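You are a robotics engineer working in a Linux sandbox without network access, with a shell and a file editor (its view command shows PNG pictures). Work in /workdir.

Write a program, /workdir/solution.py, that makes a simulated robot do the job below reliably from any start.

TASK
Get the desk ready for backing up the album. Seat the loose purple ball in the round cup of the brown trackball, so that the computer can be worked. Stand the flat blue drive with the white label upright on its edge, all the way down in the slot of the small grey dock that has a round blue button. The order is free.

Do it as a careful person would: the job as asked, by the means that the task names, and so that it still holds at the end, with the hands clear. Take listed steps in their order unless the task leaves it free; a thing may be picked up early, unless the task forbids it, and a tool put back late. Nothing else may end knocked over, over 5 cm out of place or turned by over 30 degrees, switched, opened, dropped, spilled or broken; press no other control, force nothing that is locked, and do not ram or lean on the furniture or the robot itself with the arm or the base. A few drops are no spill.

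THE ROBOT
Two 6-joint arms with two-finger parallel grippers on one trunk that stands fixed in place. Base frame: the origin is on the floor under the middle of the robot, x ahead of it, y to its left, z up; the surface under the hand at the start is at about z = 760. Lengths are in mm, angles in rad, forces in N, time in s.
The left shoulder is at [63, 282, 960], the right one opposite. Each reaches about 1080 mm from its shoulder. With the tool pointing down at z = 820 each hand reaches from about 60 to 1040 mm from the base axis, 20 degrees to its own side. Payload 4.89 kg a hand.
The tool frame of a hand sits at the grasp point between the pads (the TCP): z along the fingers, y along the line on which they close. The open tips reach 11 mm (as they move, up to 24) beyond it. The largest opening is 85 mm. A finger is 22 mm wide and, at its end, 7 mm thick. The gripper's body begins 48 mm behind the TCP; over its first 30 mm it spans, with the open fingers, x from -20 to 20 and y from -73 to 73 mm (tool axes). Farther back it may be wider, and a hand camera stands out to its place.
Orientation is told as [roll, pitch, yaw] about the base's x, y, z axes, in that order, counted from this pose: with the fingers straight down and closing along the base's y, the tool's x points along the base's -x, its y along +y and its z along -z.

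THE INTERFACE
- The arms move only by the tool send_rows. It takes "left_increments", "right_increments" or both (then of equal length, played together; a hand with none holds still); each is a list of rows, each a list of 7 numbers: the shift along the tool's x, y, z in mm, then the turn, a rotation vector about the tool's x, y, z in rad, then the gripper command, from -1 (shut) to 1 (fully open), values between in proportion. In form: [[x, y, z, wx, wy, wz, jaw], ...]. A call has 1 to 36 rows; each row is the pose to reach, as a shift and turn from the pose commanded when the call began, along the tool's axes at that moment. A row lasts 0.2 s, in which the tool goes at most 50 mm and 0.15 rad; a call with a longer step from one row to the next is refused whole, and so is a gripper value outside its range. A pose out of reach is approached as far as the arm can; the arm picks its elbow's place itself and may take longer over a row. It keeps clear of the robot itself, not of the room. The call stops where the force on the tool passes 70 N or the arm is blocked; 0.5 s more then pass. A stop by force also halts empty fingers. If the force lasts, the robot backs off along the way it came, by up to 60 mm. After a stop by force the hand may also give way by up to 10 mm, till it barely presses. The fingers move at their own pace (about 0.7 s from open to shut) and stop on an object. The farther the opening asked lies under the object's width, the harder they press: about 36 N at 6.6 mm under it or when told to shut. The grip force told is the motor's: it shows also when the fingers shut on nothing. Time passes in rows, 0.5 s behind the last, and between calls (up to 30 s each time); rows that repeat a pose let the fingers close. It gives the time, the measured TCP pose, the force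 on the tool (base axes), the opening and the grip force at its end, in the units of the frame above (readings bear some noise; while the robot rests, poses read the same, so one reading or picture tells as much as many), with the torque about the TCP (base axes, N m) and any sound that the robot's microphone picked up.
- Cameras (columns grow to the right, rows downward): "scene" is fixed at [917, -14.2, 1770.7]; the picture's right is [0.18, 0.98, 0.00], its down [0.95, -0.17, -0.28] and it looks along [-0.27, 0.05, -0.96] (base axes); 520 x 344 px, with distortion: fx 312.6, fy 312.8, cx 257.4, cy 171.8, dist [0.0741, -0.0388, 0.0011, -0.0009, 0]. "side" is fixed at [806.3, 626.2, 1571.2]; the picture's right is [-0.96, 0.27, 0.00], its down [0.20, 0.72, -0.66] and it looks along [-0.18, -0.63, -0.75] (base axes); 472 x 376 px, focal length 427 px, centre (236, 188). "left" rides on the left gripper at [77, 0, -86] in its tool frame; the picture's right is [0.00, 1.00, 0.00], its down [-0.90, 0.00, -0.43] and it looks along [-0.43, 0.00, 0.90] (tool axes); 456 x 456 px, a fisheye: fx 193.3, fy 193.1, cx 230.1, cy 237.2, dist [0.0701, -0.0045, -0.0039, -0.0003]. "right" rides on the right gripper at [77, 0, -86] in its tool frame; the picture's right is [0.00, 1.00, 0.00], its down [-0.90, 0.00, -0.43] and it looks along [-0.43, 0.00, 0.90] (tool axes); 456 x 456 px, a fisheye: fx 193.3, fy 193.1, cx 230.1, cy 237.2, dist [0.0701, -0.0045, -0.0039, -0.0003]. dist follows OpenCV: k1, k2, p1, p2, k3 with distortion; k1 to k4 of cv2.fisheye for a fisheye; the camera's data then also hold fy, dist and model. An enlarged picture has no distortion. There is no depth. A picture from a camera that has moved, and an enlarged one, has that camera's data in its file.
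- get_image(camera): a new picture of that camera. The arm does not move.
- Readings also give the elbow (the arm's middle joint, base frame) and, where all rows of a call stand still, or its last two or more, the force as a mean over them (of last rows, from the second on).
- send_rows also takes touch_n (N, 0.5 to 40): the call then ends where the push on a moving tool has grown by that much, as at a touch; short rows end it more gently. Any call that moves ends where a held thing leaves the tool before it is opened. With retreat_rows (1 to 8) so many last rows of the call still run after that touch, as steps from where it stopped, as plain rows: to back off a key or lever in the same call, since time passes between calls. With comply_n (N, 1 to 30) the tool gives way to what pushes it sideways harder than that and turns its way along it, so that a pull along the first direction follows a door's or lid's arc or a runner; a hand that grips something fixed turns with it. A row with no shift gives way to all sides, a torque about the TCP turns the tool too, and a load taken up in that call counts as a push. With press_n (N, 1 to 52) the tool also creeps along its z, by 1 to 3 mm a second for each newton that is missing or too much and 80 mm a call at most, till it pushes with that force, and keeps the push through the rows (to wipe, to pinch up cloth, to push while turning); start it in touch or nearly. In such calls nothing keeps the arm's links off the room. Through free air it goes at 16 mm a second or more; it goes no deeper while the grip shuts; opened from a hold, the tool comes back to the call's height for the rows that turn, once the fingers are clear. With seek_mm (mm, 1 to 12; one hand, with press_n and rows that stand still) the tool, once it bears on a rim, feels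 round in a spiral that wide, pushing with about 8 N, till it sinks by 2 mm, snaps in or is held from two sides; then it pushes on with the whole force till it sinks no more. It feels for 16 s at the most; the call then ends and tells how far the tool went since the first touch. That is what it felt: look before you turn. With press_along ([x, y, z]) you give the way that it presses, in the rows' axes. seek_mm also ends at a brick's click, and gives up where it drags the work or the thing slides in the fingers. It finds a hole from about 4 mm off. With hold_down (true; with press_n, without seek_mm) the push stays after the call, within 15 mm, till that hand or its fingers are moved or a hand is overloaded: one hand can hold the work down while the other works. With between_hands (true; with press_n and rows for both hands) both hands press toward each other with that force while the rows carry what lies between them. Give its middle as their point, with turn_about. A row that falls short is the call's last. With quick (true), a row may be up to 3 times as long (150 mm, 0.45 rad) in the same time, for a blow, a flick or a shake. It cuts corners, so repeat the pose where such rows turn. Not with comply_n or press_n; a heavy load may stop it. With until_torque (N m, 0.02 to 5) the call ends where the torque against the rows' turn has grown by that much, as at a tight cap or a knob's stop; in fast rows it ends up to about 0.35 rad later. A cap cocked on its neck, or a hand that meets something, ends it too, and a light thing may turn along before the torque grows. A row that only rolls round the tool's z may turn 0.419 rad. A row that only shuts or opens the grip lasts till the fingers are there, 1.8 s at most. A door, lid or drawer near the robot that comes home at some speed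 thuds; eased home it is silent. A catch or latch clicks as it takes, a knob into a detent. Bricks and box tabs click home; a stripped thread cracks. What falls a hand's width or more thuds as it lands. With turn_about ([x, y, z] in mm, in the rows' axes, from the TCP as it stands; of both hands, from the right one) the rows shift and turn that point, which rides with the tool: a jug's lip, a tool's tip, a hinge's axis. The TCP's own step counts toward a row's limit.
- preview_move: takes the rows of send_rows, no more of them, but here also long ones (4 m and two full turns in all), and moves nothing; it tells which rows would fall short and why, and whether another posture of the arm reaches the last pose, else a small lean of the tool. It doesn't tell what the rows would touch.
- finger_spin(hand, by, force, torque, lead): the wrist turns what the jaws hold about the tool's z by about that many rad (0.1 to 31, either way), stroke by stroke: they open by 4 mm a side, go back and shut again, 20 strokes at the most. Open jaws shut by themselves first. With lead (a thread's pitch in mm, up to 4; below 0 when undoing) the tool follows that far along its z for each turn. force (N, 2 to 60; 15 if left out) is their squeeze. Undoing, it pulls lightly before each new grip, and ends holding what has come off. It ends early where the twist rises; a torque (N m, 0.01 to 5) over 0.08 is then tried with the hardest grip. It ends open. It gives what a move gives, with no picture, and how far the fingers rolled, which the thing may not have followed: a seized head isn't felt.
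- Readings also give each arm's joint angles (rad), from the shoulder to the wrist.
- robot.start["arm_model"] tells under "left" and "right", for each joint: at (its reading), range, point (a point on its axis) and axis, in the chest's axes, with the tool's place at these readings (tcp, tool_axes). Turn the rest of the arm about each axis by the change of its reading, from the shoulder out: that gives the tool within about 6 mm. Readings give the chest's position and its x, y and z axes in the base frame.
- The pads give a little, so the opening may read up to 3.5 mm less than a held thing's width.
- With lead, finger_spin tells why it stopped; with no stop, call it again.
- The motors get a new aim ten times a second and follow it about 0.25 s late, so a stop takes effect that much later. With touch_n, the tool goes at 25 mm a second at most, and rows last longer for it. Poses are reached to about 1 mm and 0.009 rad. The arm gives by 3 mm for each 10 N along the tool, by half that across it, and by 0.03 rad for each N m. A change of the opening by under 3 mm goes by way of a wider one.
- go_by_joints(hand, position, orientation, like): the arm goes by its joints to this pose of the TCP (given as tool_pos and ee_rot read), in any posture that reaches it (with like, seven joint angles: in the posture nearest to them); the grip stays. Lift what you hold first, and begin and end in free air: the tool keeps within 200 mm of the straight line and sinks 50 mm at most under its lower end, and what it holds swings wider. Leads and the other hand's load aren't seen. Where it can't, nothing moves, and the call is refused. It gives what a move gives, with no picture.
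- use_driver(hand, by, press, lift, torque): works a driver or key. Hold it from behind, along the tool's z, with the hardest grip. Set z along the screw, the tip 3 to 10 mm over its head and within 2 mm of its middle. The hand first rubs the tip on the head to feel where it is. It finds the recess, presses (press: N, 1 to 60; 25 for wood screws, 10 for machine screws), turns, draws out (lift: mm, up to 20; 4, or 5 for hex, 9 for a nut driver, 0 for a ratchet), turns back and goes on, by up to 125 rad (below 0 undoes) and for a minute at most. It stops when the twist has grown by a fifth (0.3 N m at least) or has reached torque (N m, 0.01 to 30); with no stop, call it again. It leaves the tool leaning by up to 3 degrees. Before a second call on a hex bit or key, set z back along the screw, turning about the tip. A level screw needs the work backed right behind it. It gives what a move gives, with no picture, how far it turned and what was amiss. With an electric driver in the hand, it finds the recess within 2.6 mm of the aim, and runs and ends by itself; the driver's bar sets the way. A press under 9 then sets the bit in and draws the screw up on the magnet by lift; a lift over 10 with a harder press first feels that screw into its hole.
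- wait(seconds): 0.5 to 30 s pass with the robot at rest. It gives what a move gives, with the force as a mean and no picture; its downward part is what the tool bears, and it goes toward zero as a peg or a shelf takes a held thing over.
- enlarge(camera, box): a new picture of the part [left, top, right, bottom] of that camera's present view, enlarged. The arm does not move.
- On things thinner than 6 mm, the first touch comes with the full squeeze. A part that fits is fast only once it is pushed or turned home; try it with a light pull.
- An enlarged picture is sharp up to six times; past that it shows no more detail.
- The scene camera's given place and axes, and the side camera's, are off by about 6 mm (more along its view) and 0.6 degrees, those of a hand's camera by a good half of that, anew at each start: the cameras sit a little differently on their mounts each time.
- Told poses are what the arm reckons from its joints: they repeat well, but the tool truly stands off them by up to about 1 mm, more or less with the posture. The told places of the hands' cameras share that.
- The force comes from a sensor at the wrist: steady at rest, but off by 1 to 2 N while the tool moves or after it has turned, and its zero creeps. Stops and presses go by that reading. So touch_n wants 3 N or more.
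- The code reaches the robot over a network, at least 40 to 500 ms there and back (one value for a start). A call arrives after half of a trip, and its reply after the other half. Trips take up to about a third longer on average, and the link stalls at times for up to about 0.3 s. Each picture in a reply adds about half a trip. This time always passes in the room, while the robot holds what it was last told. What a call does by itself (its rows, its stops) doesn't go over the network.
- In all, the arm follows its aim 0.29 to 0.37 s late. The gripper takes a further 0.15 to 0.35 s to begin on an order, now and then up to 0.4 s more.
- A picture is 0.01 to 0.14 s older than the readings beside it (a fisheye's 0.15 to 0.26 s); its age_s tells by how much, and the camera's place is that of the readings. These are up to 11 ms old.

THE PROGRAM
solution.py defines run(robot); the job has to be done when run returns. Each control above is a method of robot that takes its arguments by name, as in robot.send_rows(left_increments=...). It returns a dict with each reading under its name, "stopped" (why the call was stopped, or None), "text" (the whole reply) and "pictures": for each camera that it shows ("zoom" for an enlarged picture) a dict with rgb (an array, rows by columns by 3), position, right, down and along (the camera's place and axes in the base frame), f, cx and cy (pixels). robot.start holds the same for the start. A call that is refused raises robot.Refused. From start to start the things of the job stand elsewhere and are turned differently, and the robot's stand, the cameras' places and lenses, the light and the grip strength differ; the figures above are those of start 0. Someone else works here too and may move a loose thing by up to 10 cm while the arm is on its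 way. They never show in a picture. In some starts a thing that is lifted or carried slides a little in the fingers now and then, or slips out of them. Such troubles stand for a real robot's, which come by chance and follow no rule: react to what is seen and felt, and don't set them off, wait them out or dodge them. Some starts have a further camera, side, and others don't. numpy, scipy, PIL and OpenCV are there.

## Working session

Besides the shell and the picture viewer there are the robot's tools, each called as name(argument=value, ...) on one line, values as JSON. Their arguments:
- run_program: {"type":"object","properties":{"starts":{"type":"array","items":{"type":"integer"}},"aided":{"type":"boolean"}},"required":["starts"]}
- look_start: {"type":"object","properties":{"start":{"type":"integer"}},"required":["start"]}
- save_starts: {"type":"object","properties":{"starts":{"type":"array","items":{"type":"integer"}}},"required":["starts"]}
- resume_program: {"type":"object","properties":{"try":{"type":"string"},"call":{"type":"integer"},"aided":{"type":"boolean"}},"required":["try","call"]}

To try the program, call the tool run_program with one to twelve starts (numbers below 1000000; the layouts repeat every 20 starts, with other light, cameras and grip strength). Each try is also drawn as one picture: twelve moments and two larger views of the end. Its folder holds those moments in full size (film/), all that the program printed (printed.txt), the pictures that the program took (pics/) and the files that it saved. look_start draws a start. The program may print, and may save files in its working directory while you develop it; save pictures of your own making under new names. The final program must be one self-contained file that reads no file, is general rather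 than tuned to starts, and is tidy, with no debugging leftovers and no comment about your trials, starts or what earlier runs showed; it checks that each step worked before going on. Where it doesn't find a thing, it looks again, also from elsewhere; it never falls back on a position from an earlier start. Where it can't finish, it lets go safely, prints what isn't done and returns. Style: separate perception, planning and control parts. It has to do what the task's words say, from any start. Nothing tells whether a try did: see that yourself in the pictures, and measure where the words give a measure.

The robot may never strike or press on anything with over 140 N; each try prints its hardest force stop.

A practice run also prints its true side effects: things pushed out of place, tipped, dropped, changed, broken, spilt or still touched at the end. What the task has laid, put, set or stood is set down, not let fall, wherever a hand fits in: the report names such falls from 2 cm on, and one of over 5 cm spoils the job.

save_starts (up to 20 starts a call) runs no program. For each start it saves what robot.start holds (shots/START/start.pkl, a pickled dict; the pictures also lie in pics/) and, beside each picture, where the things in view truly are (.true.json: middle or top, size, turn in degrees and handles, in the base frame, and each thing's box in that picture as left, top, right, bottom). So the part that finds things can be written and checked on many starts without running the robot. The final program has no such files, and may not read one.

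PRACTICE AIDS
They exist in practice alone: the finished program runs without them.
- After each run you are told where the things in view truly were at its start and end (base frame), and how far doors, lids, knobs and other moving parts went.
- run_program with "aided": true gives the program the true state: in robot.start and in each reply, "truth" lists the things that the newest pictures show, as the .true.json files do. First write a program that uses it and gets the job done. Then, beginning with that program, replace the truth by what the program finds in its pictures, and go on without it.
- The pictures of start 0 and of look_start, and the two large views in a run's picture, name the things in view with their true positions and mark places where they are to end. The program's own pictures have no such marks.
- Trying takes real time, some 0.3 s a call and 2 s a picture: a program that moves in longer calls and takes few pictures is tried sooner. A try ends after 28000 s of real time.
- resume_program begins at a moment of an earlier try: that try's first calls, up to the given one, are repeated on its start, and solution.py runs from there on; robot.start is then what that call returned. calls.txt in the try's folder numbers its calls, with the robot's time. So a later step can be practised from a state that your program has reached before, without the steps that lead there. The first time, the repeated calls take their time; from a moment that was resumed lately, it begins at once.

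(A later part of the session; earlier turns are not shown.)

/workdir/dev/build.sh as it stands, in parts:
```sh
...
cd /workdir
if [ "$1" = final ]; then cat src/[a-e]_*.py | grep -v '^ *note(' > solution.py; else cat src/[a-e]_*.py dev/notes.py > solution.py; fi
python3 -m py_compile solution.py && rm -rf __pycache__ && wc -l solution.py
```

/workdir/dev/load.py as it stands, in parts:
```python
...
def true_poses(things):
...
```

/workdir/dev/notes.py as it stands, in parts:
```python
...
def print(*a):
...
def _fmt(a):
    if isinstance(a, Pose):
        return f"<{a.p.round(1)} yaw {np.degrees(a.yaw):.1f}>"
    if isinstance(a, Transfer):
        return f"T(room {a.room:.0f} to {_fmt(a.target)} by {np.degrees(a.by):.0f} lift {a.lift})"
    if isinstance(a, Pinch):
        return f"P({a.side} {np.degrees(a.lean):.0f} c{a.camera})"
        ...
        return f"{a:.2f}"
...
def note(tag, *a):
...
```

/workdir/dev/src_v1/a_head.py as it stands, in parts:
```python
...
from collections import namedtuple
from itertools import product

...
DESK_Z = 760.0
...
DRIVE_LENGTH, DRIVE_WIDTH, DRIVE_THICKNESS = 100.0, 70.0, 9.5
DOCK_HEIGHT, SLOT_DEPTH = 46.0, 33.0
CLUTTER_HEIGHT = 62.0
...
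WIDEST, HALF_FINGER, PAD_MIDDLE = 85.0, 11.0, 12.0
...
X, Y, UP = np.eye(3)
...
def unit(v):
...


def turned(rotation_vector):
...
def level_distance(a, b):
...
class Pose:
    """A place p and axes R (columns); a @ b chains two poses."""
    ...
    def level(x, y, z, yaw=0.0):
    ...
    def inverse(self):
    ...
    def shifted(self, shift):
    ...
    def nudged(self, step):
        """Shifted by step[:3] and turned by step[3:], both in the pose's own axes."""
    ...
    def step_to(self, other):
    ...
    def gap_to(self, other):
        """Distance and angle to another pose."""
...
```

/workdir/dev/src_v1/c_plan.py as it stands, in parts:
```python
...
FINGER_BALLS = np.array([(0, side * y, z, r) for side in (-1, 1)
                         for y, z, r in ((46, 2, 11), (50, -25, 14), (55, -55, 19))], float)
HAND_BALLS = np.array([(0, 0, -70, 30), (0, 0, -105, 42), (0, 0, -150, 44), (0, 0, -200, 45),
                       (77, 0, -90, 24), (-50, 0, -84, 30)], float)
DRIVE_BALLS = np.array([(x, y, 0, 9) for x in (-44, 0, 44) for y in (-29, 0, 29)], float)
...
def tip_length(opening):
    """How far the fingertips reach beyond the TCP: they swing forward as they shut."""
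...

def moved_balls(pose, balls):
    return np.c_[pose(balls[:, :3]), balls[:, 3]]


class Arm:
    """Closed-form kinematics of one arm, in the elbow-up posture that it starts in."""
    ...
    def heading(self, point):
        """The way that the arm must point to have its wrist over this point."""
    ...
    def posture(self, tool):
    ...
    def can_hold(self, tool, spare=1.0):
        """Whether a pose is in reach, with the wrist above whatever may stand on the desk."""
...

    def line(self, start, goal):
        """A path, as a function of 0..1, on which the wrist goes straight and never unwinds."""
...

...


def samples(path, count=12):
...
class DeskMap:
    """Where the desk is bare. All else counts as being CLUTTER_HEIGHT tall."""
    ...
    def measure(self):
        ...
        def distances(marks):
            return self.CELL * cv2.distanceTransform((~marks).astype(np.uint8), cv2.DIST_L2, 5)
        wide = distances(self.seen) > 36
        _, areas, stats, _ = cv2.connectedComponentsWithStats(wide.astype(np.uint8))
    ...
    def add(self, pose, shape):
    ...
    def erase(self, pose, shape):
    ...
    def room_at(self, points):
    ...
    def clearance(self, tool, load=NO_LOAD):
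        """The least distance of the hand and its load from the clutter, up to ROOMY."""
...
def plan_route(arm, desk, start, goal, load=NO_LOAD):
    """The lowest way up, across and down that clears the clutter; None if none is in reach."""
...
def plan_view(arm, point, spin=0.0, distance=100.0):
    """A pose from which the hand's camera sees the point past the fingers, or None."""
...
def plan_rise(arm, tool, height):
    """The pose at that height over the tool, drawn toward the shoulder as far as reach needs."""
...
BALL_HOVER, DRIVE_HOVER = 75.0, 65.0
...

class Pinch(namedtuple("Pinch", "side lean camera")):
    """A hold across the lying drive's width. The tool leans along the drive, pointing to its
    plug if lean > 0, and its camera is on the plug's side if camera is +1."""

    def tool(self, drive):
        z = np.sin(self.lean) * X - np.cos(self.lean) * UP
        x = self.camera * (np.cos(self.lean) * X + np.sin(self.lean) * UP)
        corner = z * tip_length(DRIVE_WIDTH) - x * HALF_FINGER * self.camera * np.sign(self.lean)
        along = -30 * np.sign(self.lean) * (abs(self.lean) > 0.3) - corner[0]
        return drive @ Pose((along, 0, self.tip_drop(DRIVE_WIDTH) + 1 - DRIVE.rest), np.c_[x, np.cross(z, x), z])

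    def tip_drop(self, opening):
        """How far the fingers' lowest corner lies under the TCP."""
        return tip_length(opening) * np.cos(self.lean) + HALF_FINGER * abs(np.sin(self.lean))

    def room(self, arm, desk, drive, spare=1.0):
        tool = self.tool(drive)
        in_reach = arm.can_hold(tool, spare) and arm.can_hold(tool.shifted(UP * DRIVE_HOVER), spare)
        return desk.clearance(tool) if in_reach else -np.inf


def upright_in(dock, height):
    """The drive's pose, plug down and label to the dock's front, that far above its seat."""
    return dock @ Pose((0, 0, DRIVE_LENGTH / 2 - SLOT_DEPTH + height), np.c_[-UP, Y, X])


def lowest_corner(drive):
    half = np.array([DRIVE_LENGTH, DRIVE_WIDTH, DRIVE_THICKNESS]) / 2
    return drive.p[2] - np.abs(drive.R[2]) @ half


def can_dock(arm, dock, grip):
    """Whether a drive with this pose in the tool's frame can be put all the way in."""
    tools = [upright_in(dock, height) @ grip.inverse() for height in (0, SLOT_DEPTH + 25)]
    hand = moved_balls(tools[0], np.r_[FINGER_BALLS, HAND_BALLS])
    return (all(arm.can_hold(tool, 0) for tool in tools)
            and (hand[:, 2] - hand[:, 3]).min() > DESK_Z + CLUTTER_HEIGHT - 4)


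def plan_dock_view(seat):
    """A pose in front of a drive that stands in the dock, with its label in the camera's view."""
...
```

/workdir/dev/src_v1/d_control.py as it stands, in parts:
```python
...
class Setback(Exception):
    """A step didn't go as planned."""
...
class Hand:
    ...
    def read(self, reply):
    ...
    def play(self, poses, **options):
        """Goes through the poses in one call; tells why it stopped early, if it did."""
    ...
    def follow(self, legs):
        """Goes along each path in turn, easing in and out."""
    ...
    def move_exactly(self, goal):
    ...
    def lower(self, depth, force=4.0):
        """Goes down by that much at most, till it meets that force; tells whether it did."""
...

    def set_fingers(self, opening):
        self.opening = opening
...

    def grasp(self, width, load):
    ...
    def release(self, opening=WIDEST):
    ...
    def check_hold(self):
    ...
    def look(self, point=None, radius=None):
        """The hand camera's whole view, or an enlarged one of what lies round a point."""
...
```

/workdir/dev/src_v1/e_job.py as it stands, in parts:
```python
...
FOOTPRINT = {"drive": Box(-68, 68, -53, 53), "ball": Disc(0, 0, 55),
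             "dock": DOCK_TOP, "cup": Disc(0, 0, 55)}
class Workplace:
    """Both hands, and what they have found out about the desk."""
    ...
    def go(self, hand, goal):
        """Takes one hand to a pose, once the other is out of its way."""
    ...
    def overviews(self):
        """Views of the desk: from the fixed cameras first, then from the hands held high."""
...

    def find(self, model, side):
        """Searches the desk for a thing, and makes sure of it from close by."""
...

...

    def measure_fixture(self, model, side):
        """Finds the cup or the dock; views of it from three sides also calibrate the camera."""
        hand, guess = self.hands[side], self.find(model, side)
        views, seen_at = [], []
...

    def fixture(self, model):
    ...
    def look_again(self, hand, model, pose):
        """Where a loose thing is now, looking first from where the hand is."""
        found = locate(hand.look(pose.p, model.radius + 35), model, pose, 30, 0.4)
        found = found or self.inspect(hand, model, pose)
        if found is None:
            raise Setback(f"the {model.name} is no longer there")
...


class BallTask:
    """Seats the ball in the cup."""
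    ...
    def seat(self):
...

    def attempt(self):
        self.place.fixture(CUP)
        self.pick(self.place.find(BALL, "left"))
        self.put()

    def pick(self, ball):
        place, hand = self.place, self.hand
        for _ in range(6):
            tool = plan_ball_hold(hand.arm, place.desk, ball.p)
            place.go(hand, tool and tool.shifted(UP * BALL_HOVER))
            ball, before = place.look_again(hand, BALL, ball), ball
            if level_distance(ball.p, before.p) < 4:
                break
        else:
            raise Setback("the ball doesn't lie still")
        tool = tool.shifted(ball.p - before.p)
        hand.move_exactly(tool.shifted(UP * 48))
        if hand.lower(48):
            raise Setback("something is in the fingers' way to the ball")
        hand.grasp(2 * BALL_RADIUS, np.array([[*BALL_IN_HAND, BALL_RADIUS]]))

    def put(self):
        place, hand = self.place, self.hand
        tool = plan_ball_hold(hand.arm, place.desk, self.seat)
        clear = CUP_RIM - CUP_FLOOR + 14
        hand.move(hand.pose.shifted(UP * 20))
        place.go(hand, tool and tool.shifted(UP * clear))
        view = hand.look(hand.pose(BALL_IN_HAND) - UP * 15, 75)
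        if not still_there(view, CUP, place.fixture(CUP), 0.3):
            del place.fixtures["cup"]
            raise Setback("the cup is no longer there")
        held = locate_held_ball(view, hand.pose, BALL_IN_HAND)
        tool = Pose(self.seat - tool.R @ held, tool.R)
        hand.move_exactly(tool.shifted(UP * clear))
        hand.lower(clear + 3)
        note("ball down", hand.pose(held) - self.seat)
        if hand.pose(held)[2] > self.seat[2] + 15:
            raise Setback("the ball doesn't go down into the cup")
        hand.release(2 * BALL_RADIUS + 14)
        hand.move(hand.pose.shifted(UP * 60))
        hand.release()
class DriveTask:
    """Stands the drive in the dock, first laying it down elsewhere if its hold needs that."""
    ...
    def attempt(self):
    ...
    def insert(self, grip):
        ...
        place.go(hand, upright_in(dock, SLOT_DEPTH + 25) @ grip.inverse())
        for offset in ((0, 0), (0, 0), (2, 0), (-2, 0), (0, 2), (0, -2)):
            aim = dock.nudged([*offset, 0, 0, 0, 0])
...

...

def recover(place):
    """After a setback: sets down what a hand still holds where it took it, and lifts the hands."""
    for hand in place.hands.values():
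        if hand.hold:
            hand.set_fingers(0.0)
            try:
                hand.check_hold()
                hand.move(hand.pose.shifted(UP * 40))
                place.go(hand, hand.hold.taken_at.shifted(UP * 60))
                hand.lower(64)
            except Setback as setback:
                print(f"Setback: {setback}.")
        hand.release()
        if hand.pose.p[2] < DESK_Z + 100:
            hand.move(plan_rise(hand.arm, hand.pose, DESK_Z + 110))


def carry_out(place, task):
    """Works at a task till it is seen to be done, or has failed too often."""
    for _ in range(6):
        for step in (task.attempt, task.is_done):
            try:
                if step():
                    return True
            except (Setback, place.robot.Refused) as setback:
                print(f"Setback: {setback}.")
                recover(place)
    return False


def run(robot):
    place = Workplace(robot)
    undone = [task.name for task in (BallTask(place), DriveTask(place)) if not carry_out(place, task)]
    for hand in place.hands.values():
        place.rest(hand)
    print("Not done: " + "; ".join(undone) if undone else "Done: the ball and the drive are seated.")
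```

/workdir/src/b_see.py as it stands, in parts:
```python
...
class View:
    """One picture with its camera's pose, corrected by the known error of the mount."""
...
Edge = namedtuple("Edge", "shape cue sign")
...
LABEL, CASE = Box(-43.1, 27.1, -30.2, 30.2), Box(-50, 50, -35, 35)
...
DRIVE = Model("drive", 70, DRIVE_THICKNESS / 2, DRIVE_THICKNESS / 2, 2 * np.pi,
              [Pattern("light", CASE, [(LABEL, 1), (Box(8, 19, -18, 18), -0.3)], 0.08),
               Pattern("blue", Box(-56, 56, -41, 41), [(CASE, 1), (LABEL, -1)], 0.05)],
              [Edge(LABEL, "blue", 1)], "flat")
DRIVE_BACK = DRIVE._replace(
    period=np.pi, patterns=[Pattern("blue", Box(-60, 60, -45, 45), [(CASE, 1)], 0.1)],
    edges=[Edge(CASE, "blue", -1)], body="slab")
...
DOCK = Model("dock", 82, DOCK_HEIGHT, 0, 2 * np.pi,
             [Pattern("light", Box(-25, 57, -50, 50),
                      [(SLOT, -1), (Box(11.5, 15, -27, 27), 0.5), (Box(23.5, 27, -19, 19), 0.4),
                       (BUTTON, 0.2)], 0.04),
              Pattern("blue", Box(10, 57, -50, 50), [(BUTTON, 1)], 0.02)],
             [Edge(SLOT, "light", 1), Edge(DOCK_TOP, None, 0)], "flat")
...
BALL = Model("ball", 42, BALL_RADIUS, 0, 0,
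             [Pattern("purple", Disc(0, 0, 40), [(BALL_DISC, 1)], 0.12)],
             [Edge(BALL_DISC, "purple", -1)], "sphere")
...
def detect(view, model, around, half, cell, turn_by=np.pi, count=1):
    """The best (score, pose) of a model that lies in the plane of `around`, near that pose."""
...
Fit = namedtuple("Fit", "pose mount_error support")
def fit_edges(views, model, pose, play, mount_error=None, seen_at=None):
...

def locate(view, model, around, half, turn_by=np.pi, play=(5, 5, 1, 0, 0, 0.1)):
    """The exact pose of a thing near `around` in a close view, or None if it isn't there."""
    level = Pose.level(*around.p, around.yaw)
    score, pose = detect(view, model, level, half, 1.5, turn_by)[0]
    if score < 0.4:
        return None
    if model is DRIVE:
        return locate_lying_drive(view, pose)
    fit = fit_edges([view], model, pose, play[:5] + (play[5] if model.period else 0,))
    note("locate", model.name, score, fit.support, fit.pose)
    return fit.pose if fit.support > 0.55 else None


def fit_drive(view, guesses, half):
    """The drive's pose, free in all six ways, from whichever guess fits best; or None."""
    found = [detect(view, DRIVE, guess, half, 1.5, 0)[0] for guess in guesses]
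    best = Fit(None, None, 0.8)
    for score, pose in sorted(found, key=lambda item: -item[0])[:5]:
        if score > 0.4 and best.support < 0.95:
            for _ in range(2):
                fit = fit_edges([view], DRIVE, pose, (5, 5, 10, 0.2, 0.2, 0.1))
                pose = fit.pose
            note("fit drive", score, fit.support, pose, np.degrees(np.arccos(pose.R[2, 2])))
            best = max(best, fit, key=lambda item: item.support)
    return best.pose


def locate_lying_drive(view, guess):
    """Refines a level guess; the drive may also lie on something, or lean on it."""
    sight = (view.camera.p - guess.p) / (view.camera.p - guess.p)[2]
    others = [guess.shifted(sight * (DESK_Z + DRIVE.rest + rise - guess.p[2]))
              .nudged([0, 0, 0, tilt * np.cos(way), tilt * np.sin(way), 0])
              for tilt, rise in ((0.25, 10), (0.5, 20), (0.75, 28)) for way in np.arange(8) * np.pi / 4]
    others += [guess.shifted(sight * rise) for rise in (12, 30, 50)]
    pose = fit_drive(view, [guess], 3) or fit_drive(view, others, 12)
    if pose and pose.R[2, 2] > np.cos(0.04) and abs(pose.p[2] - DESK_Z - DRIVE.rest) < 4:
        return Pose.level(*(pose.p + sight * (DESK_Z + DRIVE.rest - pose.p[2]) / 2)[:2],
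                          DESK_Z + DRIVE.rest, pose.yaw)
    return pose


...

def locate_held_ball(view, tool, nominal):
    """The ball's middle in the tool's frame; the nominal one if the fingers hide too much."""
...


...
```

```bash
cd /workdir && python3 - <<'E'
p='src/b_see.py'; s=open(p).read()
s=s.replace('[Edge(LABEL, "blue", 1)], "flat")','[Edge(LABEL, None, 0)], "flat")')
a=s.index('def locate(view, model'); b=s.index('def locate_held_ball')
s=s[:a]+'''def locate(view, model, around, half, turn_by=np.pi, play=(5, 5, 1, 0, 0, 0.1)):
    """The exact pose of a thing near `around` in a close view, or None if it isn't there."""
    score, pose = detect(view, model, Pose.level(*around.p, around.yaw), half, 1.5, turn_by)[0]
    if score < 0.4:
        return None
    if model.name == "drive":
        return locate_lying_drive(view, model, pose)
    fit = fit_edges([view], model, pose, play[:5] + (play[5] if model.period else 0,))
    note("locate", model.name, score, fit.support, fit.pose)
    return fit.pose if fit.support > 0.55 else None


def fit_drive(view, face, guesses, half):
    """The drive's pose, free in all six ways, from whichever guess fits best; or None."""
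    found = sorted((detect(view, face, guess, half, 1.5, 0)[0] for guess in guesses),
                   key=lambda item: -item[0])
    starts = [pose for score, pose in found[:5] if score > 0.4]
    starts += [pose.nudged([along, 0, 0, 0, 0, 0])
               for pose in starts[:1] for along in (5, -5, 10, -10)]
    best = Fit(None, None, 0.8)
    for pose in starts:
        if best.support < 0.95:
            for _ in range(2):
                fit = fit_edges([view], face, pose, (5, 5, 10, 0.2, 0.2, 0.1))
                pose = fit.pose
            note("fit drive", face.body, found[0][0], fit.support, pose, np.degrees(np.arccos(pose.R[2, 2])))
            best = max(best, fit, key=lambda item: item.support)
    return best.pose


def locate_lying_drive(view, face, guess):
    """Refines a level guess; the drive may also lie on something, or lean on it."""
    sight = (view.camera.p - guess.p) / (view.camera.p - guess.p)[2]

    def raised(pose, rise):
        return pose.shifted(sight * (DESK_Z + face.rest + rise - pose.p[2]))
    others = [raised(guess, rise).nudged([0, 0, 0, tilt * np.cos(way), tilt * np.sin(way), 0])
              for tilt, rise in ((0.25, 10), (0.5, 20), (0.75, 28))
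              for way in np.arange(8) * np.pi / 4]
    others += [raised(guess, rise) for rise in (12, 30, 50)]
    pose = fit_drive(view, face, [guess], 3) or fit_drive(view, face, others, 12)
    if pose and pose.R[2, 2] > np.cos(0.05) and abs(pose.p[2] - DESK_Z - face.rest) < 4.5:
        return Pose.level(*((pose.p + raised(pose, 0).p) / 2)[:2], DESK_Z + face.rest, pose.yaw)
    return pose


def locate_held_drive(view, tool, grip):
    """The drive's pose in the tool's frame; it may have slid, or swung round the pads."""
    pads = Pose((0, 0, PAD_MIDDLE))
    swung = [tool @ pads.nudged([0, 0, 0, 0, swing, 0]) @ pads.inverse() @ grip @ Pose(UP * depth)
             for swing in np.radians(np.arange(-60, 61, 10)) for depth in (-8, 0, 8)]
    pose = fit_drive(view, DRIVE, [tool @ grip], 12) or fit_drive(view, DRIVE, swung, 24)
    note("held", pose and grip.step_to(tool.inverse() @ pose))
    return pose and tool.inverse() @ pose


'''+s[b:]
open(p,'w').write(s)

p='src/c_plan.py'; s=open(p).read()
s=s.replace('''            return self.CELL * cv2.distanceTransform((~marks).astype(np.uint8), cv2.DIST_L2, 5)
''','''            cells = cv2.distanceTransform((~marks).astype(np.uint8), cv2.DIST_L2, 5)
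            return self.CELL * np.minimum(cells, len(cells))
''')
a=s.index('class Pinch(')
s=s[:a]+'''class Pinch(namedtuple("Pinch", "side lean camera")):
    """A hold across the lying drive's width. The tool leans along the drive, pointing to its
    +x end if lean > 0, and its camera is on that end's side if camera is +1."""

    def tool(self, drive):
        z = np.sin(self.lean) * X - np.cos(self.lean) * UP
        x = self.camera * (np.cos(self.lean) * X + np.sin(self.lean) * UP)
        corner = z * tip_length(DRIVE_WIDTH) - x * HALF_FINGER * self.camera * np.sign(self.lean)
        along = -30 * np.sign(self.lean) * (abs(self.lean) > 0.3) - corner[0]
        height = tip_drop(self.lean, DRIVE_WIDTH) + 1 - DRIVE.rest
        return drive @ Pose((along, 0, height), np.c_[x, np.cross(z, x), z])

    def grip(self):
        """The drive's pose in the tool's frame."""
        return self.tool(Pose()).inverse()


class Press(namedtuple("Press", "side heading lean")):
    """The fingertips set on top of the drive, with the tool leaning away from the shoulder."""

    OPENING = 24.0

    def tool(self, drive):
        axes = Arm.axes([self.heading, -self.lean, 0, 0])
        corner = axes @ [HALF_FINGER * np.sign(self.lean), 0, tip_length(self.OPENING)]
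        return Pose(drive(UP * DRIVE.face) + turned(UP * self.heading) @ (-15 * X) - corner, axes)


# What to do with the drive next: its kind ("dock", "flip", "transfer" or "drag"), the Pinch or
# Press, the room round the hand, the tool's paths, and where the drive will lie afterward.
Move = namedtuple("Move", "kind hold room paths target", defaults=((), None))
NO_MOVE = Move(None, None, -np.inf)


def room_for(arm, desk, hold, drive, spare=1.0):
    """The room round a hand that has this hold on the drive; -inf if that is out of reach."""
    tool = hold.tool(drive)
    in_reach = arm.can_hold(tool, spare) and arm.can_hold(tool.shifted(UP * DRIVE_HOVER), spare)
    return desk.clearance(tool) if in_reach else -np.inf


def upright_in(dock, height):
    """The drive's pose, plug down and label to the dock's front, that far above its seat."""
    return dock @ Pose((0, 0, DRIVE_LENGTH / 2 - SLOT_DEPTH + height), np.c_[-UP, Y, X])


def lowest_corner(drive):
    """How far the drive's lowest corner is above the desk."""
    half = np.array([DRIVE_LENGTH, DRIVE_WIDTH, DRIVE_THICKNESS]) / 2
    return drive.p[2] - np.abs(drive.R[2]) @ half - DESK_Z


def can_dock(arm, dock, grip):
    """Whether a drive with this pose in the tool's frame can be put all the way in."""
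    tools = [upright_in(dock, height) @ grip.inverse() for height in (0, SLOT_DEPTH + 25)]
    hand = moved_balls(tools[0], np.r_[FINGER_BALLS, HAND_BALLS])
    return (all(arm.can_hold(tool, 0) for tool in tools)
            and (hand[:, 2] - hand[:, 3]).min() > DESK_Z + CLUTTER_HEIGHT - 4)


def plan_dock_view(seat):
    """A pose in front of a drive that stands in the dock, with its label in the camera's view."""
    z = -unit(seat.R[:, 2] + UP)
    x = unit(seat.R[:, 2] - UP)
    return Pose(seat.p + UP * 20 - 90 * z, np.c_[x, np.cross(z, x), z])


def carry(grip, drive, place, by, tilt, lifts):
    """The tool's path that takes the drive to a place while turning it by `by` and tipping its
    +x end down by `tilt`, with its lowest corner passing through the heights `lifts`."""
    def at(t):
        pose = Pose.level(*(drive.p + (place - drive.p) * t), drive.yaw + by * t)
        pose = pose.nudged([0, 0, 0, 0, tilt * t, 0])
        lift = np.interp(t, np.linspace(0, 1, len(lifts)), lifts)
        return pose.shifted(UP * (lift - lowest_corner(pose))) @ grip.inverse()
    return at


def plan_carry(arm, desk, grip, drive, place, by, tilt=0.0):
    """Such a path, only as high as the clutter on the way needs; None if it is out of reach."""
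    load, low, high = moved_balls(grip, DRIVE_BALLS), 20, CLUTTER_HEIGHT + 14
    wanted = np.clip(desk.clearance(drive @ grip.inverse(), load) - 2, -6, 3)
    needs = np.array([next((lift for lift in (low, 45) if wanted <=
                            desk.clearance(pose.shifted(UP * lift), load)), high)
                      for pose in samples(carry(grip, drive, place, by, tilt, [0, 0]), 16)])
    apart = np.abs(np.subtract.outer(np.arange(17), np.arange(17)))
    path = carry(grip, drive, place, by, tilt, (needs - 15 * np.maximum(apart - 1, 0)).max(1))
    return path if arm.can_follow(path) else None


def both_ways(turn):
    return sorted(turn % (2 * np.pi) - np.array([0, 2 * np.pi]), key=abs)


def plan_docking_carry(arm, desk, grip, drive, dock):
    """The paths from where the drive lies to over the slot, where it still leans back a little."""
    for by in both_ways(dock.yaw - drive.yaw):
        path = plan_carry(arm, desk, grip, drive, dock.p, by, np.pi / 2 - 0.3)
        if path:
            return [path]
    goal = upright_in(dock, SLOT_DEPTH + 25) @ grip.inverse()
    return plan_route(arm, desk, (drive @ grip.inverse()).shifted(UP * 20), goal,
                      moved_balls(grip, DRIVE_BALLS))


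def plan_docking(arm, desk, dock, drive, spare=1.0, spurned=()):
    """The best hold from which a quarter turn stands the drive in the slot."""
    best = NO_MOVE
    for lean in np.radians((45, 41, 49)):
        pinch = Pinch(arm.side, lean, 1)
        room = room_for(arm, desk, pinch, drive, spare)
        if room > best.room + 2 and pinch not in spurned and can_dock(arm, dock, pinch.grip()):
            best = Move("dock", pinch, room)
    return best


def plan_flip(arm, desk, drive, spare=1.0, spurned=()):
    """Turns the drive over its far edge like a page: held fast till it is past upright, and
    then let down on its other face while it swings round in the fingers."""
    best = NO_MOVE
    for way in (1, -1):
        pinch = Pinch(arm.side, way * 0.87, way)
        if pinch in spurned or room_for(arm, desk, pinch, drive, spare) <= max(best.room, -12):
            continue
        place = drive(X * way * 60)
        raising = carry(pinch.grip(), drive, place, 0, way * 1.85, [4, 4])
        top = raising(1).shifted(-UP * 5)
        edge = (top @ pinch.grip())([way * DRIVE_LENGTH / 2, 0, DRIVE.face])
        pads = (top @ pinch.grip())([-way * 30, 0, 1])
        sinking = swing(top, pads, edge, way * drive.R[:, 1])
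        load = moved_balls(pinch.grip(), DRIVE_BALLS)
        target = Pose.level(*drive(X * way * 100), drive.yaw)
        room = min(*(desk.clearance(pose, load) for pose in samples(raising, 6)),
                   *(desk.clearance(pose) for pose in samples(sinking, 4)),
                   desk.room_at(target(DRIVE_BALLS[:, :3])).min() - 9)
        if room > best.room and arm.can_follow(raising) and arm.can_follow(sinking):
            best = Move("flip", pinch, room, (raising, sinking), target)
    return best


def swing(tool, pads, edge, axis):
    """The tool's path that takes its pads on an arc round an edge while it rights itself."""
    def at(t):
        back = turned(-axis * 0.6 * t)
        return Pose(edge + turned(axis * 1.0 * t) @ (pads - edge) + back @ (tool.p - pads),
                    back @ tool.R)
    return at


def plan_spots(arm, desk, dock, plan_there):
    """(cost, pose) of bare places and headings at which plan_there finds a move with room."""
    spots = []
    for x, y in product(range(600, 980, 30), range(-240, 270, 30)):
        bare = desk.room_at(np.array([[x, y]]))[0]
        for turn in np.radians((-90, -70, -50, 50, 70, 90)) if bare > 75 else ():
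            spot = Pose.level(x, y, DESK_Z + DRIVE.rest, arm.heading(np.array([x, y, 0])) + turn)
            room = plan_there(spot, spare=3).room
            if room > 0:
                cost = level_distance(spot.p, dock.p) / 50 - 2 * room - min(bare, 120) / 5
                spots.append((cost, spot))
    return spots


def plan_transfer(arms, desk, drive, spots, spurned=()):
    """The best way to lay the drive on one of the spots, or at least nearer to them."""
    pinches = [Pinch(side, lean, camera) for side in arms for camera in (1, -1)
               for lean in np.radians((0, 15, -15, 25, -25, 35, -35, 44, -44))
               if lean * camera > -0.65]
    rooms = {pinch: room_for(arms[pinch.side], desk, pinch, drive) for pinch in pinches
             if pinch not in spurned}
    enough = min(max(rooms.values()) - 5, 3)
    costs = {pinch: 8 * abs(pinch.lean) + 20 * max(-pinch.lean * pinch.camera, 0) - 2 * room
             for pinch, room in rooms.items() if room > enough}
    spins = {pinch: arms[pinch.side].posture(pinch.tool(drive)).angles[3] for pinch in costs}
    nearer = [(cost + spot.p[0] / 10, Pose.level(*spot.p, drive.yaw + turn))
              for cost, spot in spots if spot.p[0] < drive.p[0] - 60 for turn in (0, 0.5, -0.5)]
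    for targets in (spots, nearer):
        options = [(costs[pinch] + cost + 5 * abs(by) + level_distance(drive.p, target.p) / 40,
                    pinch, target, by) for pinch in costs for cost, target in targets
                   for by in both_ways(target.yaw - drive.yaw) if abs(spins[pinch] + by) < 3.3]
        for _, pinch, target, by in sorted(options, key=lambda option: option[0])[:3000]:
            arm = arms[pinch.side]
            path = (room_for(arm, desk, pinch, target) > 5
                    and plan_carry(arm, desk, pinch.grip(), drive, target.p, by))
            if path:
                return Move("transfer", pinch, rooms[pinch], (path,), target)
    return NO_MOVE


def plan_drag(arms, desk, drive, spurned=()):
    """Draws a drive that no pinch can take over the desk, to where it is nearer and has room."""
    def room_round(pose):
        return desk.room_at(pose(DRIVE_BALLS[:, :3])).min()
    shifts = [turned(UP * way) @ X * length
              for way in np.arange(16) * np.pi / 8 for length in (50, 80, 110, 140)]
    shifts = [shift for shift in shifts if room_round(drive.shifted(shift)) > 12 and all(
        room_round(drive.shifted(shift * t)) >= min(room_round(drive), 12) for t in (.25, .5, .75))]
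    shifts.sort(key=lambda shift: max(drive.p[0] + shift[0], 860) + np.linalg.norm(shift) / 10
                - min(room_round(drive.shifted(shift)), 60))
    for shift, lean, arm in product(shifts, (0, 0.2, 0.4, 0.55, 0.7), arms.values()):
        press = Press(arm.side, arm.heading(drive.p), lean)
        room = min(room_for(arm, desk, press, drive.shifted(shift * t)) for t in (0, 0.5, 1))
        if room > -40 and press not in spurned:
            return Move("drag", press, room, (), Pose.level(*(drive.p + shift), drive.yaw))
    return NO_MOVE


def plan_next_move(arms, desk, dock, face, drive, spurned):
    """Docks the drive, or turns it label up; where it lies badly for that, moves it first."""
    arm = arms["right"]
    plan_there = (partial(plan_docking, arm, desk, dock) if face is DRIVE
                  else partial(plan_flip, arm, desk))
    move = plan_there(drive, spurned=spurned)
    if move.room < 8:
        spots = plan_spots(arm, desk, dock, plan_there)
        transfer = plan_transfer(arms, desk, drive, spots, spurned)
        move = move if move.room > max(transfer.room - 2, 0) else transfer
    if move.room < -3:
        drag = plan_drag(arms, desk, drive, spurned)
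        move = drag if drag.kind else move
    return move
'''
s=s.replace('''def moved_balls(pose, balls):''','''def tip_drop(lean, opening):
    """How far the fingers' lowest corner lies under the TCP, with the tool leaning round its y."""
    return tip_length(opening) * np.cos(lean) + HALF_FINGER * abs(np.sin(lean))


def moved_balls(pose, balls):''')
s=s.replace('''    def line(self, start, goal):''','''    def can_follow(self, path):
        poses = samples(path, 16)
        return (all(self.can_hold(pose, 0.3) for pose in poses)
                and np.abs(np.diff([self.posture(pose).angles[3] for pose in poses])).max() < 1)

    def line(self, start, goal):''')
open(p,'w').write(s)
p='src/a_head.py'; s=open(p).read()
s=s.replace('from itertools import product','from functools import partial\nfrom itertools import product')
open(p,'w').write(s)

p='src/d_control.py'; s=open(p).read()
s=s.replace('''    def set_fingers(self''','''    def drag(self, shift, force):
        """Goes along the desk by that much, pressing down with that force."""
        steps = np.linspace(0, 1, min(int(np.linalg.norm(shift) / 6), self.MOST_ROWS - 3))
        poses = [self.pose.shifted(shift * step) for step in np.r_[0, 0, steps, 1]]
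        self.play(poses, press_n=force, press_along=(-UP @ self.pose.R).tolist())

    def set_fingers(self''')
open(p,'w').write(s)

p='src/e_job.py'; s=open(p).read()
a=s.index('    def find(self'); b=s.index('    def measure_fixture')
s=s[:a]+'''    def find(self, faces, side):
        """Searches the desk for a thing with these faces, and makes sure of it from close by.
        Gives the face that is up, and its pose."""
        plane = Pose((*DeskMap.MIDDLE.p[:2], DESK_Z + faces[0].rest))
        name = faces[0].name
        for camera, view in self.overviews():
            found = [(score, face, guess) for face in faces
                     for score, guess in detect(view, face, plane, DeskMap.HALF, 3, count=4)
                     if score > 0.45 and guess.p[0] > 430]
            for score, face, guess in sorted(found, key=lambda item: -item[0])[:4]:
                note("candidate", name, face.body, camera, score, guess)
                face, pose = self.inspect(self.hand_for(guess.p, side), faces, guess)
                if pose is None:
                    continue
                if name in ("drive", "ball"):
                    self.desk.erase(guess, FOOTPRINT[name])
                    self.desk.erase(pose, FOOTPRINT[name])
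                elif camera == "scene":
                    seen_off = (pose.p - guess.p) * (1, 1, 0)
                    self.scene_errors.append(view.camera.p - view.told.p + seen_off)
                return face, pose
        raise Setback(f"the {name} is nowhere to be seen")

    def hand_for(self, point, side):
        """The hand of that side, unless the point lies well over on the other."""
        return self.hands[side if abs(point[1]) < 170 else "left" if point[1] > 0 else "right"]

    def inspect(self, hand, faces, guess):
        """(face, pose) of a thing at or near a guess, seen from close by; or (None, None)."""
        for spin in (0.0, 0.8):
            tool = plan_view(hand.arm, guess.p, spin, 40 + 1.3 * faces[0].radius)
            if tool is None:
                break
            self.go(hand, tool)
            view = hand.look(guess.p, faces[0].radius + 45)
            for face in faces:
                pose = locate(view, face, guess, 45)
                if pose is not None:
                    return face, pose
            view, around = hand.look(), Pose(guess.p)
            score, guess = max((detect(view, face, around, 170, 2.5)[0] for face in faces),
                               key=lambda item: item[0])
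            note("wide", faces[0].name, score, guess)
            if score < 0.6 or guess.p[0] < 430 or hand is not self.hand_for(guess.p, hand.side):
                break
        return None, None

'''+s[b:]
s=s.replace('hand, guess = self.hands[side], self.find(model, side)','hand, (_, guess) = self.hands[side], self.find([model], side)')
s=s.replace('''        found = locate(hand.look(pose.p, model.radius + 35), model, pose, 30, 0.4)
        found = found or self.inspect(hand, model, pose)
''','''        found = locate(hand.look(pose.p, model.radius + 35), model, pose, 30, 0.4)
        found = found or self.inspect(hand, [model], Pose.level(*pose.p, pose.yaw))[1]
''')
s=s.replace('self.pick(self.place.find(BALL, "left"))','self.pick(self.place.find([BALL], "left")[1])')
a=s.index('    def attempt(self):\n        place = self.place\n        dock = place.fixture(DOCK)'); b=s.index('        for offset in ((0, 0), (0, 0)')
s=s[:a]+'''    def attempt(self):
        place = self.place
        dock = place.fixture(DOCK)
        face, drive = place.find([DRIVE, DRIVE_BACK], "right")
        arms = {side: hand.arm for side, hand in place.hands.items()}
        for _ in range(10):
            spurned = [hold for hold, where in self.spurned if where.gap_to(drive)[0] < 6]
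            move = plan_next_move(arms, place.desk, dock, face, drive, spurned)
            note("plan", drive, move)
            if move.kind is None:
                raise Setback("the drive lies where no hand can take it")
            hand = place.hands[move.hold.side]
            place.go(hand, move.hold.tool(drive).shifted(UP * DRIVE_HOVER))
            drive, before = place.look_again(hand, face, drive), drive
            shift, turn = drive.gap_to(before)
            if shift > 6 or turn > 0.06:
                continue
            if move.kind == "dock":
                return self.insert(drive, self.pick(hand, move.hold, drive))
            {"transfer": self.transfer, "flip": self.flip, "drag": self.drag}[move.kind](hand, move, drive)
            hand.move(hand.pose.shifted(UP * DRIVE_HOVER))
            face, drive = place.inspect(hand, [DRIVE, DRIVE_BACK], move.target)
            if drive is None:
                raise Setback("the drive isn't where it was laid")
        raise Setback("the drive couldn't be brought into a hold fit for docking")

    def reach_down(self, hand, hold, drive, touch_at):
        """Lowers the hand till it touches, as it should that far under the hold's pose.
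        Gives how much earlier it did."""
        tool = hold.tool(drive)
        hand.move_exactly(tool.shifted(UP * 40))
        early = hand.pose.p[2] - tool.p[2] + touch_at if hand.lower(40 + touch_at + 3) else 0.0
        note("desk touch", early)
        if early > 4.5:
            self.spurned.append((hold, drive))
            raise Setback("something is in the fingers' way to the drive")
        return early

    def pick(self, hand, pinch, drive):
        """Pinches the drive with the fingertips just off the desk; gives its pose in the hand."""
        advance = tip_drop(pinch.lean, DRIVE_WIDTH) - tip_drop(pinch.lean, WIDEST)
        early = self.reach_down(hand, pinch, drive, advance + 1)
        hand.move_exactly(pinch.tool(drive).shifted(UP * np.clip(early, -1.5, 2)))
        grip = hand.pose.inverse() @ drive
        hand.grasp(DRIVE_WIDTH, moved_balls(grip, DRIVE_BALLS))
        return grip

    def transfer(self, hand, move, drive):
        grip = self.pick(hand, move.hold, drive)
        hand.follow([hand.arm.line(hand.pose, move.paths[0](0)), *move.paths])
        hand.lower(lowest_corner(hand.pose @ grip) + 12, force=8)
        note("laid", lowest_corner(hand.pose @ grip))
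        if lowest_corner(hand.pose @ grip) > 7:
            self.place.blocked.append(move.target)
            raise Setback("something lies where the drive was to be laid")
        hand.release()

    def flip(self, hand, move, drive):
        raising, sinking = move.paths
        self.pick(hand, move.hold, drive)
        hand.follow([hand.arm.line(hand.pose, raising(0)), raising])
        hand.play(samples(sinking, 30), touch_n=30)
        hand.lower(30, force=8)
        hand.release()

    def drag(self, hand, move, drive):
        hand.set_fingers(Press.OPENING)
        self.reach_down(hand, move.hold, drive, 0)
        hand.drag(move.target.p - drive.p, force=6)
        hand.move(hand.pose.shifted(UP * 15))
        hand.release()

    def insert(self, drive, grip):
        place, hand = self.place, self.hand
        dock = place.fixture(DOCK)
        grip = locate_held_drive(hand.look(drive.p, 95), hand.pose, grip)
        paths = grip and can_dock(hand.arm, dock, grip) and plan_docking_carry(
            hand.arm, place.desk, grip, hand.pose @ grip, dock)
        if not paths:
            raise Setback("the drive doesn't lie in the fingers as it should")
        hand.follow([hand.arm.line(hand.pose, paths[0](0)), *paths])
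'''+s[b:]
a=s.index('def recover(place)')
s=s[:a]+'''def recover(place):
    """After a setback: sets down what a hand still holds where it took it, and lifts the hands."""
    for hand in place.hands.values():
        if hand.hold:
            hand.set_fingers(0.0)
            with suppress(Setback):
                hand.check_hold()
                if hand.pose.gap_to(hand.hold.taken_at)[0] > 5:
                    hand.move(hand.pose.shifted(UP * 20))
                    place.go(hand, hand.hold.taken_at.shifted(UP * 25))
                    hand.lower(30)
        hand.release()
        if hand.pose.p[2] < DESK_Z + 100:
            hand.move(plan_rise(hand.arm, hand.pose, DESK_Z + 110))


def try_step(place, step):
    """What the step gives; None after a setback, from which the hands have then recovered."""
    try:
        return step()
    except (Setback, place.robot.Refused) as setback:
        print(f"Setback: {setback}.")
    with suppress(Setback, place.robot.Refused):
        recover(place)
    return None


def carry_out(place, task, attempts):
    """Works at a task till it is seen to be done, or has failed that often."""
    for _ in range(attempts):
        if try_step(place, task.is_done):
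            return True
        try_step(place, task.attempt)
    return bool(try_step(place, task.is_done))


def run(robot):
    place = Workplace(robot)
    tasks = [BallTask(place), DriveTask(place)]
    done = [carry_out(place, task, 12) for task in tasks]
    done[0] = carry_out(place, tasks[0], 3)
    for hand in place.hands.values():
        try_step(place, partial(place.rest, hand))
    undone = [task.name for task, is_done in zip(tasks, done) if not is_done]
    print("Not done: " + "; ".join(undone) if undone else "Done: the ball and the drive are seated.")
'''
open(p,'w').write(s)
p='src/a_head.py'; s=open(p).read()
s=s.replace('from functools import partial','from contextlib import suppress\nfrom functools import partial')
open(p,'w').write(s)
p='dev/notes.py'; s=open(p).read()
s=s.replace('''    if isinstance(a, Transfer):
        return f"T(room {a.room:.0f} to {_fmt(a.target)} by {np.degrees(a.by):.0f} lift {a.lift})"
''','''    if isinstance(a, Move):
        return f"{a.kind}({_fmt(a.hold)} room {a.room:.0f} to {_fmt(a.target)})"
    if isinstance(a, Press):
        return f"Press({a.side} {np.degrees(a.lean):.0f})"
''')
open(p,'w').write(s)
E
cat > dev/t_plan.py <<'E'
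exec(open('/workdir/dev/load.py').read())
from multiprocessing import Pool
alld={s:true_poses([t for g in glob.glob(f'shots/{s}/pics/*.true.json') for t in json.load(open(g))['things']]) for s in range(20)}
envs={}
for f in sorted(glob.glob('runs/004_*/data.pkl')):
    d=pickle.load(open(f,'rb')); T=true_poses(d['start']['truth']); v=View(d['scene'])
    sh=(T['dock'].p-detect(v,DOCK,T['dock'],50,3)[0][1].p)*(1,1,0); v=View(d['scene'],np.r_[sh@v.told.R,0,0,0])
    seen={m.name:detect(v,m,T[m.name],50,3)[0][1] for m in(DRIVE,BALL)}
    desk=DeskMap(v)
    for n in seen: desk.erase(seen[n],FOOTPRINT[n]); desk.erase(T[n],FOOTPRINT[n])
    for n in('dock','cup'): desk.add(T[n],FOOTPRINT[n])
    arms={s:Arm(d['start'],s) for s in('left','right')}
    for s in range(20):
        if s not in envs and np.allclose(alld[s]['dock'].p,T['dock'].p): envs[s]=(arms,desk,T['dock'])
def chain(a):
    s,face,drive=a; face=(DRIVE,DRIVE_BACK)[face]; arms,desk,dock=envs[s]
    line=f'{s} {face.body} {drive.p[:2].round()} {np.degrees(drive.yaw):.0f}:'; t0=time.time()
    for k in range(6):
        m=plan_next_move(arms,desk,dock,face,drive,[])
        if m.kind is None: line+=' NONE'; break
        line+=f' [{m.kind} {m.hold.side[0]} {np.degrees(m.hold.lean):.0f} c{getattr(m.hold,"camera","")} r{m.room:.0f}'
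        if m.kind=='dock':
            g=m.hold.grip(); P=plan_docking_carry(arms['right'],desk,g,drive,dock)
            line+=' NOCARRY' if not P else ' ROUTE' if len(P)>1 or P[0].__qualname__!='carry.<locals>.at' else ' lifts '+','.join(f'{lowest_corner(q@g):.0f}' for q in samples(P[0],4))
            line+=']'; break
        line+=f' {m.target.p[:2].round()} {np.degrees(m.target.yaw):.0f}]'; drive=m.target
        if m.kind=='flip': face=DRIVE
    else: line+=' LOOP'
    return line+f' {time.time()-t0:.1f}s'
if __name__=='__main__':
    mode=sys.argv[1]; rng=np.random.default_rng(0); jobs=[]
    for s in sorted(envs):
        d=alld[s]['drive']
        if mode=='start': jobs.append((s,0,d))
        if mode=='back': jobs.append((s,1,d))
        if mode=='moved':
            for k in range(int(sys.argv[2])):
                while True:
                    a=rng.uniform(0,6.28); q=Pose.level(*(d.p+rng.uniform(50,100)*np.array([np.cos(a),np.sin(a),0])),rng.uniform(-3.14,3.14))
                    if envs[s][1].room_at(q(DRIVE_BALLS[:,:3])).min()>9: break
                jobs.append((s,0,q))
    with Pool(4) as p:
        for l in p.imap(chain,jobs): print(l)
E
nproc; dev/build.sh dev && OMP_NUM_THREADS=1 python3 dev/t_plan.py start && OMP_NUM_THREADS=1 python3 dev/t_plan.py back
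```

```text
2
1424 solution.py
0 flat [975.  14.] -48: [transfer l 25 c1 r12 [840.   0.] -50] [dock r 45 c1 r12 ROUTE] 1.1s
1 flat [966.  85.] -180: [transfer r -35 c-1 r12 [630. 210.] 129] [dock r 45 c1 r12 lifts 20,76,76,61,76] 0.6s
2 flat [906.  10.] -112: [transfer r -25 c-1 r12 [840. -60.] -54] [dock r 45 c1 r12 lifts 20,46,76,76,76] 0.7s
3 flat [972.  19.] 10: [transfer l 25 c1 r12 [840.  60.] 73] [dock r 45 c1 r12 lifts 45,30,46,76,76] 1.2s
4 flat [875. -29.] -2: [dock r 41 c1 r9 lifts 31,76,76,76,76] 0.0s
5 flat [965. -66.] -121: [transfer r -25 c-1 r12 [780.   0.] -69] [dock r 45 c1 r12 lifts 20,46,76,76,76] 0.9s
6 flat [793.  23.] -18: [transfer l 0 c-1 r12 [810.  30.] -28] [dock r 45 c1 r12 lifts 20,46,76,76,76] 0.9s
7 flat [821.  -3.] -98: [transfer l 0 c1 r12 [840.  30.] -49] [dock r 45 c1 r12 ROUTE] 0.8s
8 flat [835.  67.] -85: [transfer l 0 c1 r12 [780.   0.] -69] [dock r 45 c1 r12 lifts 20,46,76,76,76] 1.1s
9 flat [910. -24.] 22: [transfer l 25 c1 r12 [810. -30.] 68] [dock r 45 c1 r12 lifts 20,20,46,76,76] 1.1s
11 flat [853. -51.] -31: [transfer r 0 c1 r12 [840.   0.] -30] [dock r 45 c1 r12 lifts 20,46,76,76,76] 0.8s
12 flat [934.  -9.] 140: [transfer l -25 c-1 r12 [840. -30.] 108] [dock r 45 c1 r12 lifts 20,20,61,76,76] 0.9s
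13 flat [ 985. -109.] 69: [drag r 23 c r4 [886. -10.] 69] [transfer r 15 c1 r12 [870.  30.] 71] [dock r 45 c1 r12 lifts 20,20,46,76,76] 1.5s
14 flat [944.  11.] -102: [transfer r -35 c-1 r12 [810. -60.] -54] [dock r 45 c1 r12 lifts 20,46,76,76,76] 0.9s
15 flat [752.  19.] 77: [dock r 41 c1 r9 lifts 20,20,46,76,76] 0.0s
16 flat [863.   6.] 18: [transfer l 15 c1 r12 [840.  30.] 71] [dock r 45 c1 r12 lifts 20,20,46,76,76] 0.9s
17 flat [ 961. -135.] -126: [transfer r -15 c-1 r12 [780. -30.] -71] [dock r 45 c1 r12 lifts 20,61,76,76,76] 0.9s
18 flat [973. -53.] 63: [drag r 23 c r7 [844.   1.] 63] [transfer l 0 c1 r12 [840.  30.] 71] [dock r 45 c1 r12 lifts 20,20,46,76,76] 1.2s
19 flat [783.  38.] 35: [transfer l 0 c1 r12 [840.  30.] 71] [dock r 45 c1 r12 lifts 20,20,46,76,76] 0.6s
0 slab [975.  14.] -48: [drag l 23 c r12 [835.  14.] -48] [drag l 0 c r12 [854.  60.] -48] [drag l 0 c r12 [804.  60.] -48] [drag l 0 c r12 [854.  60.] -48] [drag l 0 c r12 [804.  60.] -48] [drag l 0 c r12 [854.  60.] -48] LOOP 2.1s
1 slab [966.  85.] -180: [drag l 23 c r12 [856.  85.] -180] [drag l 0 c r12 [821. 120.] -180] [drag l 0 c r12 [821.  70.] -180] [drag l 0 c r12 [856. 106.] -180] [drag l 0 c r12 [810. 125.] -180] [drag l 0 c r12 [860. 125.] -180] LOOP 1.7s
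2 slab [906.  10.] -112: [drag l 11 c r12 [856.  10.] -112] [drag l 0 c r12 [821. -25.] -112] [drag l 0 c r12 [856.  10.] -112] [drag l 0 c r12 [821. -25.] -112] [drag l 0 c r12 [856.  10.] -112] [drag l 0 c r12 [821. -25.] -112] LOOP 2.4s
3 slab [972.  19.] 10: [drag l 23 c r12 [862.  19.] 10] [drag l 0 c r12 [843.  65.] 10] [drag l 0 c r12 [843. 115.] 10] [drag l 0 c r12 [793. 115.] 10] [drag l 0 c r12 [843. 115.] 10] [drag l 0 c r12 [793. 115.] 10] LOOP 1.8s
4 slab [875. -29.] -2: [drag r 0 c r12 [856.  17.] -2] [drag l 0 c r12 [856.  67.] -2] [drag l 0 c r12 [810.  86.] -2] [drag l 0 c r12 [829.  40.] -2] [drag l 0 c r12 [810.  86.] -2] [drag l 0 c r12 [829.  40.] -2] LOOP 1.9s
5 slab [965. -66.] -121: [drag r 23 c r12 [863. -24.] -121] [drag r 0 c r12 [844.  22.] -121] [drag l 0 c r12 [809.  58.] -121] [drag l 0 c r12 [859.  58.] -121] [drag l 0 c r12 [809.  58.] -121] [drag l 0 c r12 [859.  58.] -121] LOOP 2.3s
6 slab [793.  23.] -18: [drag l 0 c r12 [843.  23.] -18] [drag l 0 c r12 [843.  73.] -18] [drag l 0 c r12 [843. 123.] -18] [drag l 0 c r12 [793. 123.] -18] [drag l 0 c r12 [843. 123.] -18] [drag l 0 c r12 [793. 123.] -18] LOOP 2.8s
7 slab [821.  -3.] -98: [drag l 0 c r12 [856.  32.] -98] [drag l 0 c r12 [856.  82.] -98] [drag l 0 c r12 [810. 101.] -98] [drag l 0 c r12 [810.  51.] -98] [drag l 0 c r12 [856.  71.] -98] [drag l 0 c r12 [821. 106.] -98] LOOP 1.2s
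8 slab [835.  67.] -85: [drag l 0 c r12 [785.  67.] -85] [drag l 0 c r12 [835.  67.] -85] [drag l 0 c r12 [785.  67.] -85] [drag l 0 c r12 [835.  67.] -85] [drag l 0 c r12 [785.  67.] -85] [drag l 0 c r12 [835.  67.] -85] LOOP 2.1s
9 slab [910. -24.] 22: [drag r 11 c r12 [860. -24.] 22] [drag l 0 c r12 [860.  26.] 22] [drag l 0 c r12 [814.   7.] 22] [drag l 0 c r12 [860.  26.] 22] [drag l 0 c r12 [814.   7.] 22] [drag l 0 c r12 [860.  26.] 22] LOOP 2.9s
11 slab [853. -51.] -31: [drag r 0 c r12 [853.  -1.] -31] [drag l 0 c r12 [853.  49.] -31] [drag l 0 c r12 [807.  68.] -31] [drag l 0 c r12 [826.  22.] -31] [drag l 0 c r12 [845.  68.] -31] [drag l 0 c r12 [795.  68.] -31] LOOP 2.4s
12 slab [934.  -9.] 140: [drag l 23 c r12 [854.  -9.] 140] [drag l 0 c r12 [808.  10.] 140] [drag l 0 c r12 [858.  10.] 140] [drag l 0 c r12 [808.  10.] 140] [drag l 0 c r12 [858.  10.] 140] [drag l 0 c r12 [808.  10.] 140] LOOP 2.5s
13 slab [ 985. -109.] 69: [drag r 23 c r4 [886. -10.] 69] [drag l 11 c r12 [851.  25.] 69] [drag l 0 c r12 [815.  61.] 69] [drag l 0 c r12 [834.  15.] 69] [drag l 0 c r12 [854.  61.] 69] [drag l 0 c r12 [818.  25.] 69] LOOP 2.0s
14 slab [944.  11.] -102: [drag l 23 c r12 [834.  11.] -102] [drag l 0 c r12 [784.  11.] -102] [drag l 0 c r12 [834.  11.] -102] [drag l 0 c r12 [784.  11.] -102] [drag l 0 c r12 [834.  11.] -102] [drag l 0 c r12 [784.  11.] -102] LOOP 2.4s
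15 slab [752.  19.] 77: [drag l 0 c r12 [802.  19.] 77] [drag l 0 c r12 [852.  19.] 77] [drag l 0 c r12 [817.  54.] 77] [drag l 0 c r12 [767.  54.] 77] [drag l 0 c r12 [817.  54.] 77] [drag l 0 c r12 [767.  54.] 77] LOOP 2.4s
16 slab [863.   6.] 18: [drag l 0 c r12 [844.  52.] 18] [drag l 0 c r12 [798.  71.] 18] [drag l 0 c r12 [848.  71.] 18] [drag l 0 c r12 [798.  71.] 18] [drag l 0 c r12 [848.  71.] 18] [drag l 0 c r12 [798.  71.] 18] LOOP 2.4s
17 slab [ 961. -135.] -126: [drag r 23 c r-3 [980. -89.] -126] [drag r 23 c r-4 [851. -35.] -126] [drag l 0 c r12 [851.  15.] -126] [drag l 0 c r12 [851.  65.] -126] [drag l 0 c r12 [805.  46.] -126] [drag l 0 c r12 [855.  46.] -126] LOOP 2.4s
18 slab [973. -53.] 63: [drag r 23 c r7 [844.   1.] 63] [drag l 0 c r12 [844.  51.] 63] [drag l 0 c r12 [825.   4.] 63] [drag l 0 c r12 [860.  40.] 63] [drag l 0 c r12 [825.   4.] 63] [drag l 0 c r12 [860.  40.] 63] LOOP 1.6s
19 slab [783.  38.] 35: [drag l 0 c r12 [833.  38.] 35] [drag l 0 c r12 [833. -12.] 35] [drag l 0 c r12 [852.  34.] 35] [drag l 0 c r12 [833. -12.] 35] [drag l 0 c r12 [852.  34.] 35] [drag l 0 c r12 [833. -12.] 35] LOOP 1.5s
```

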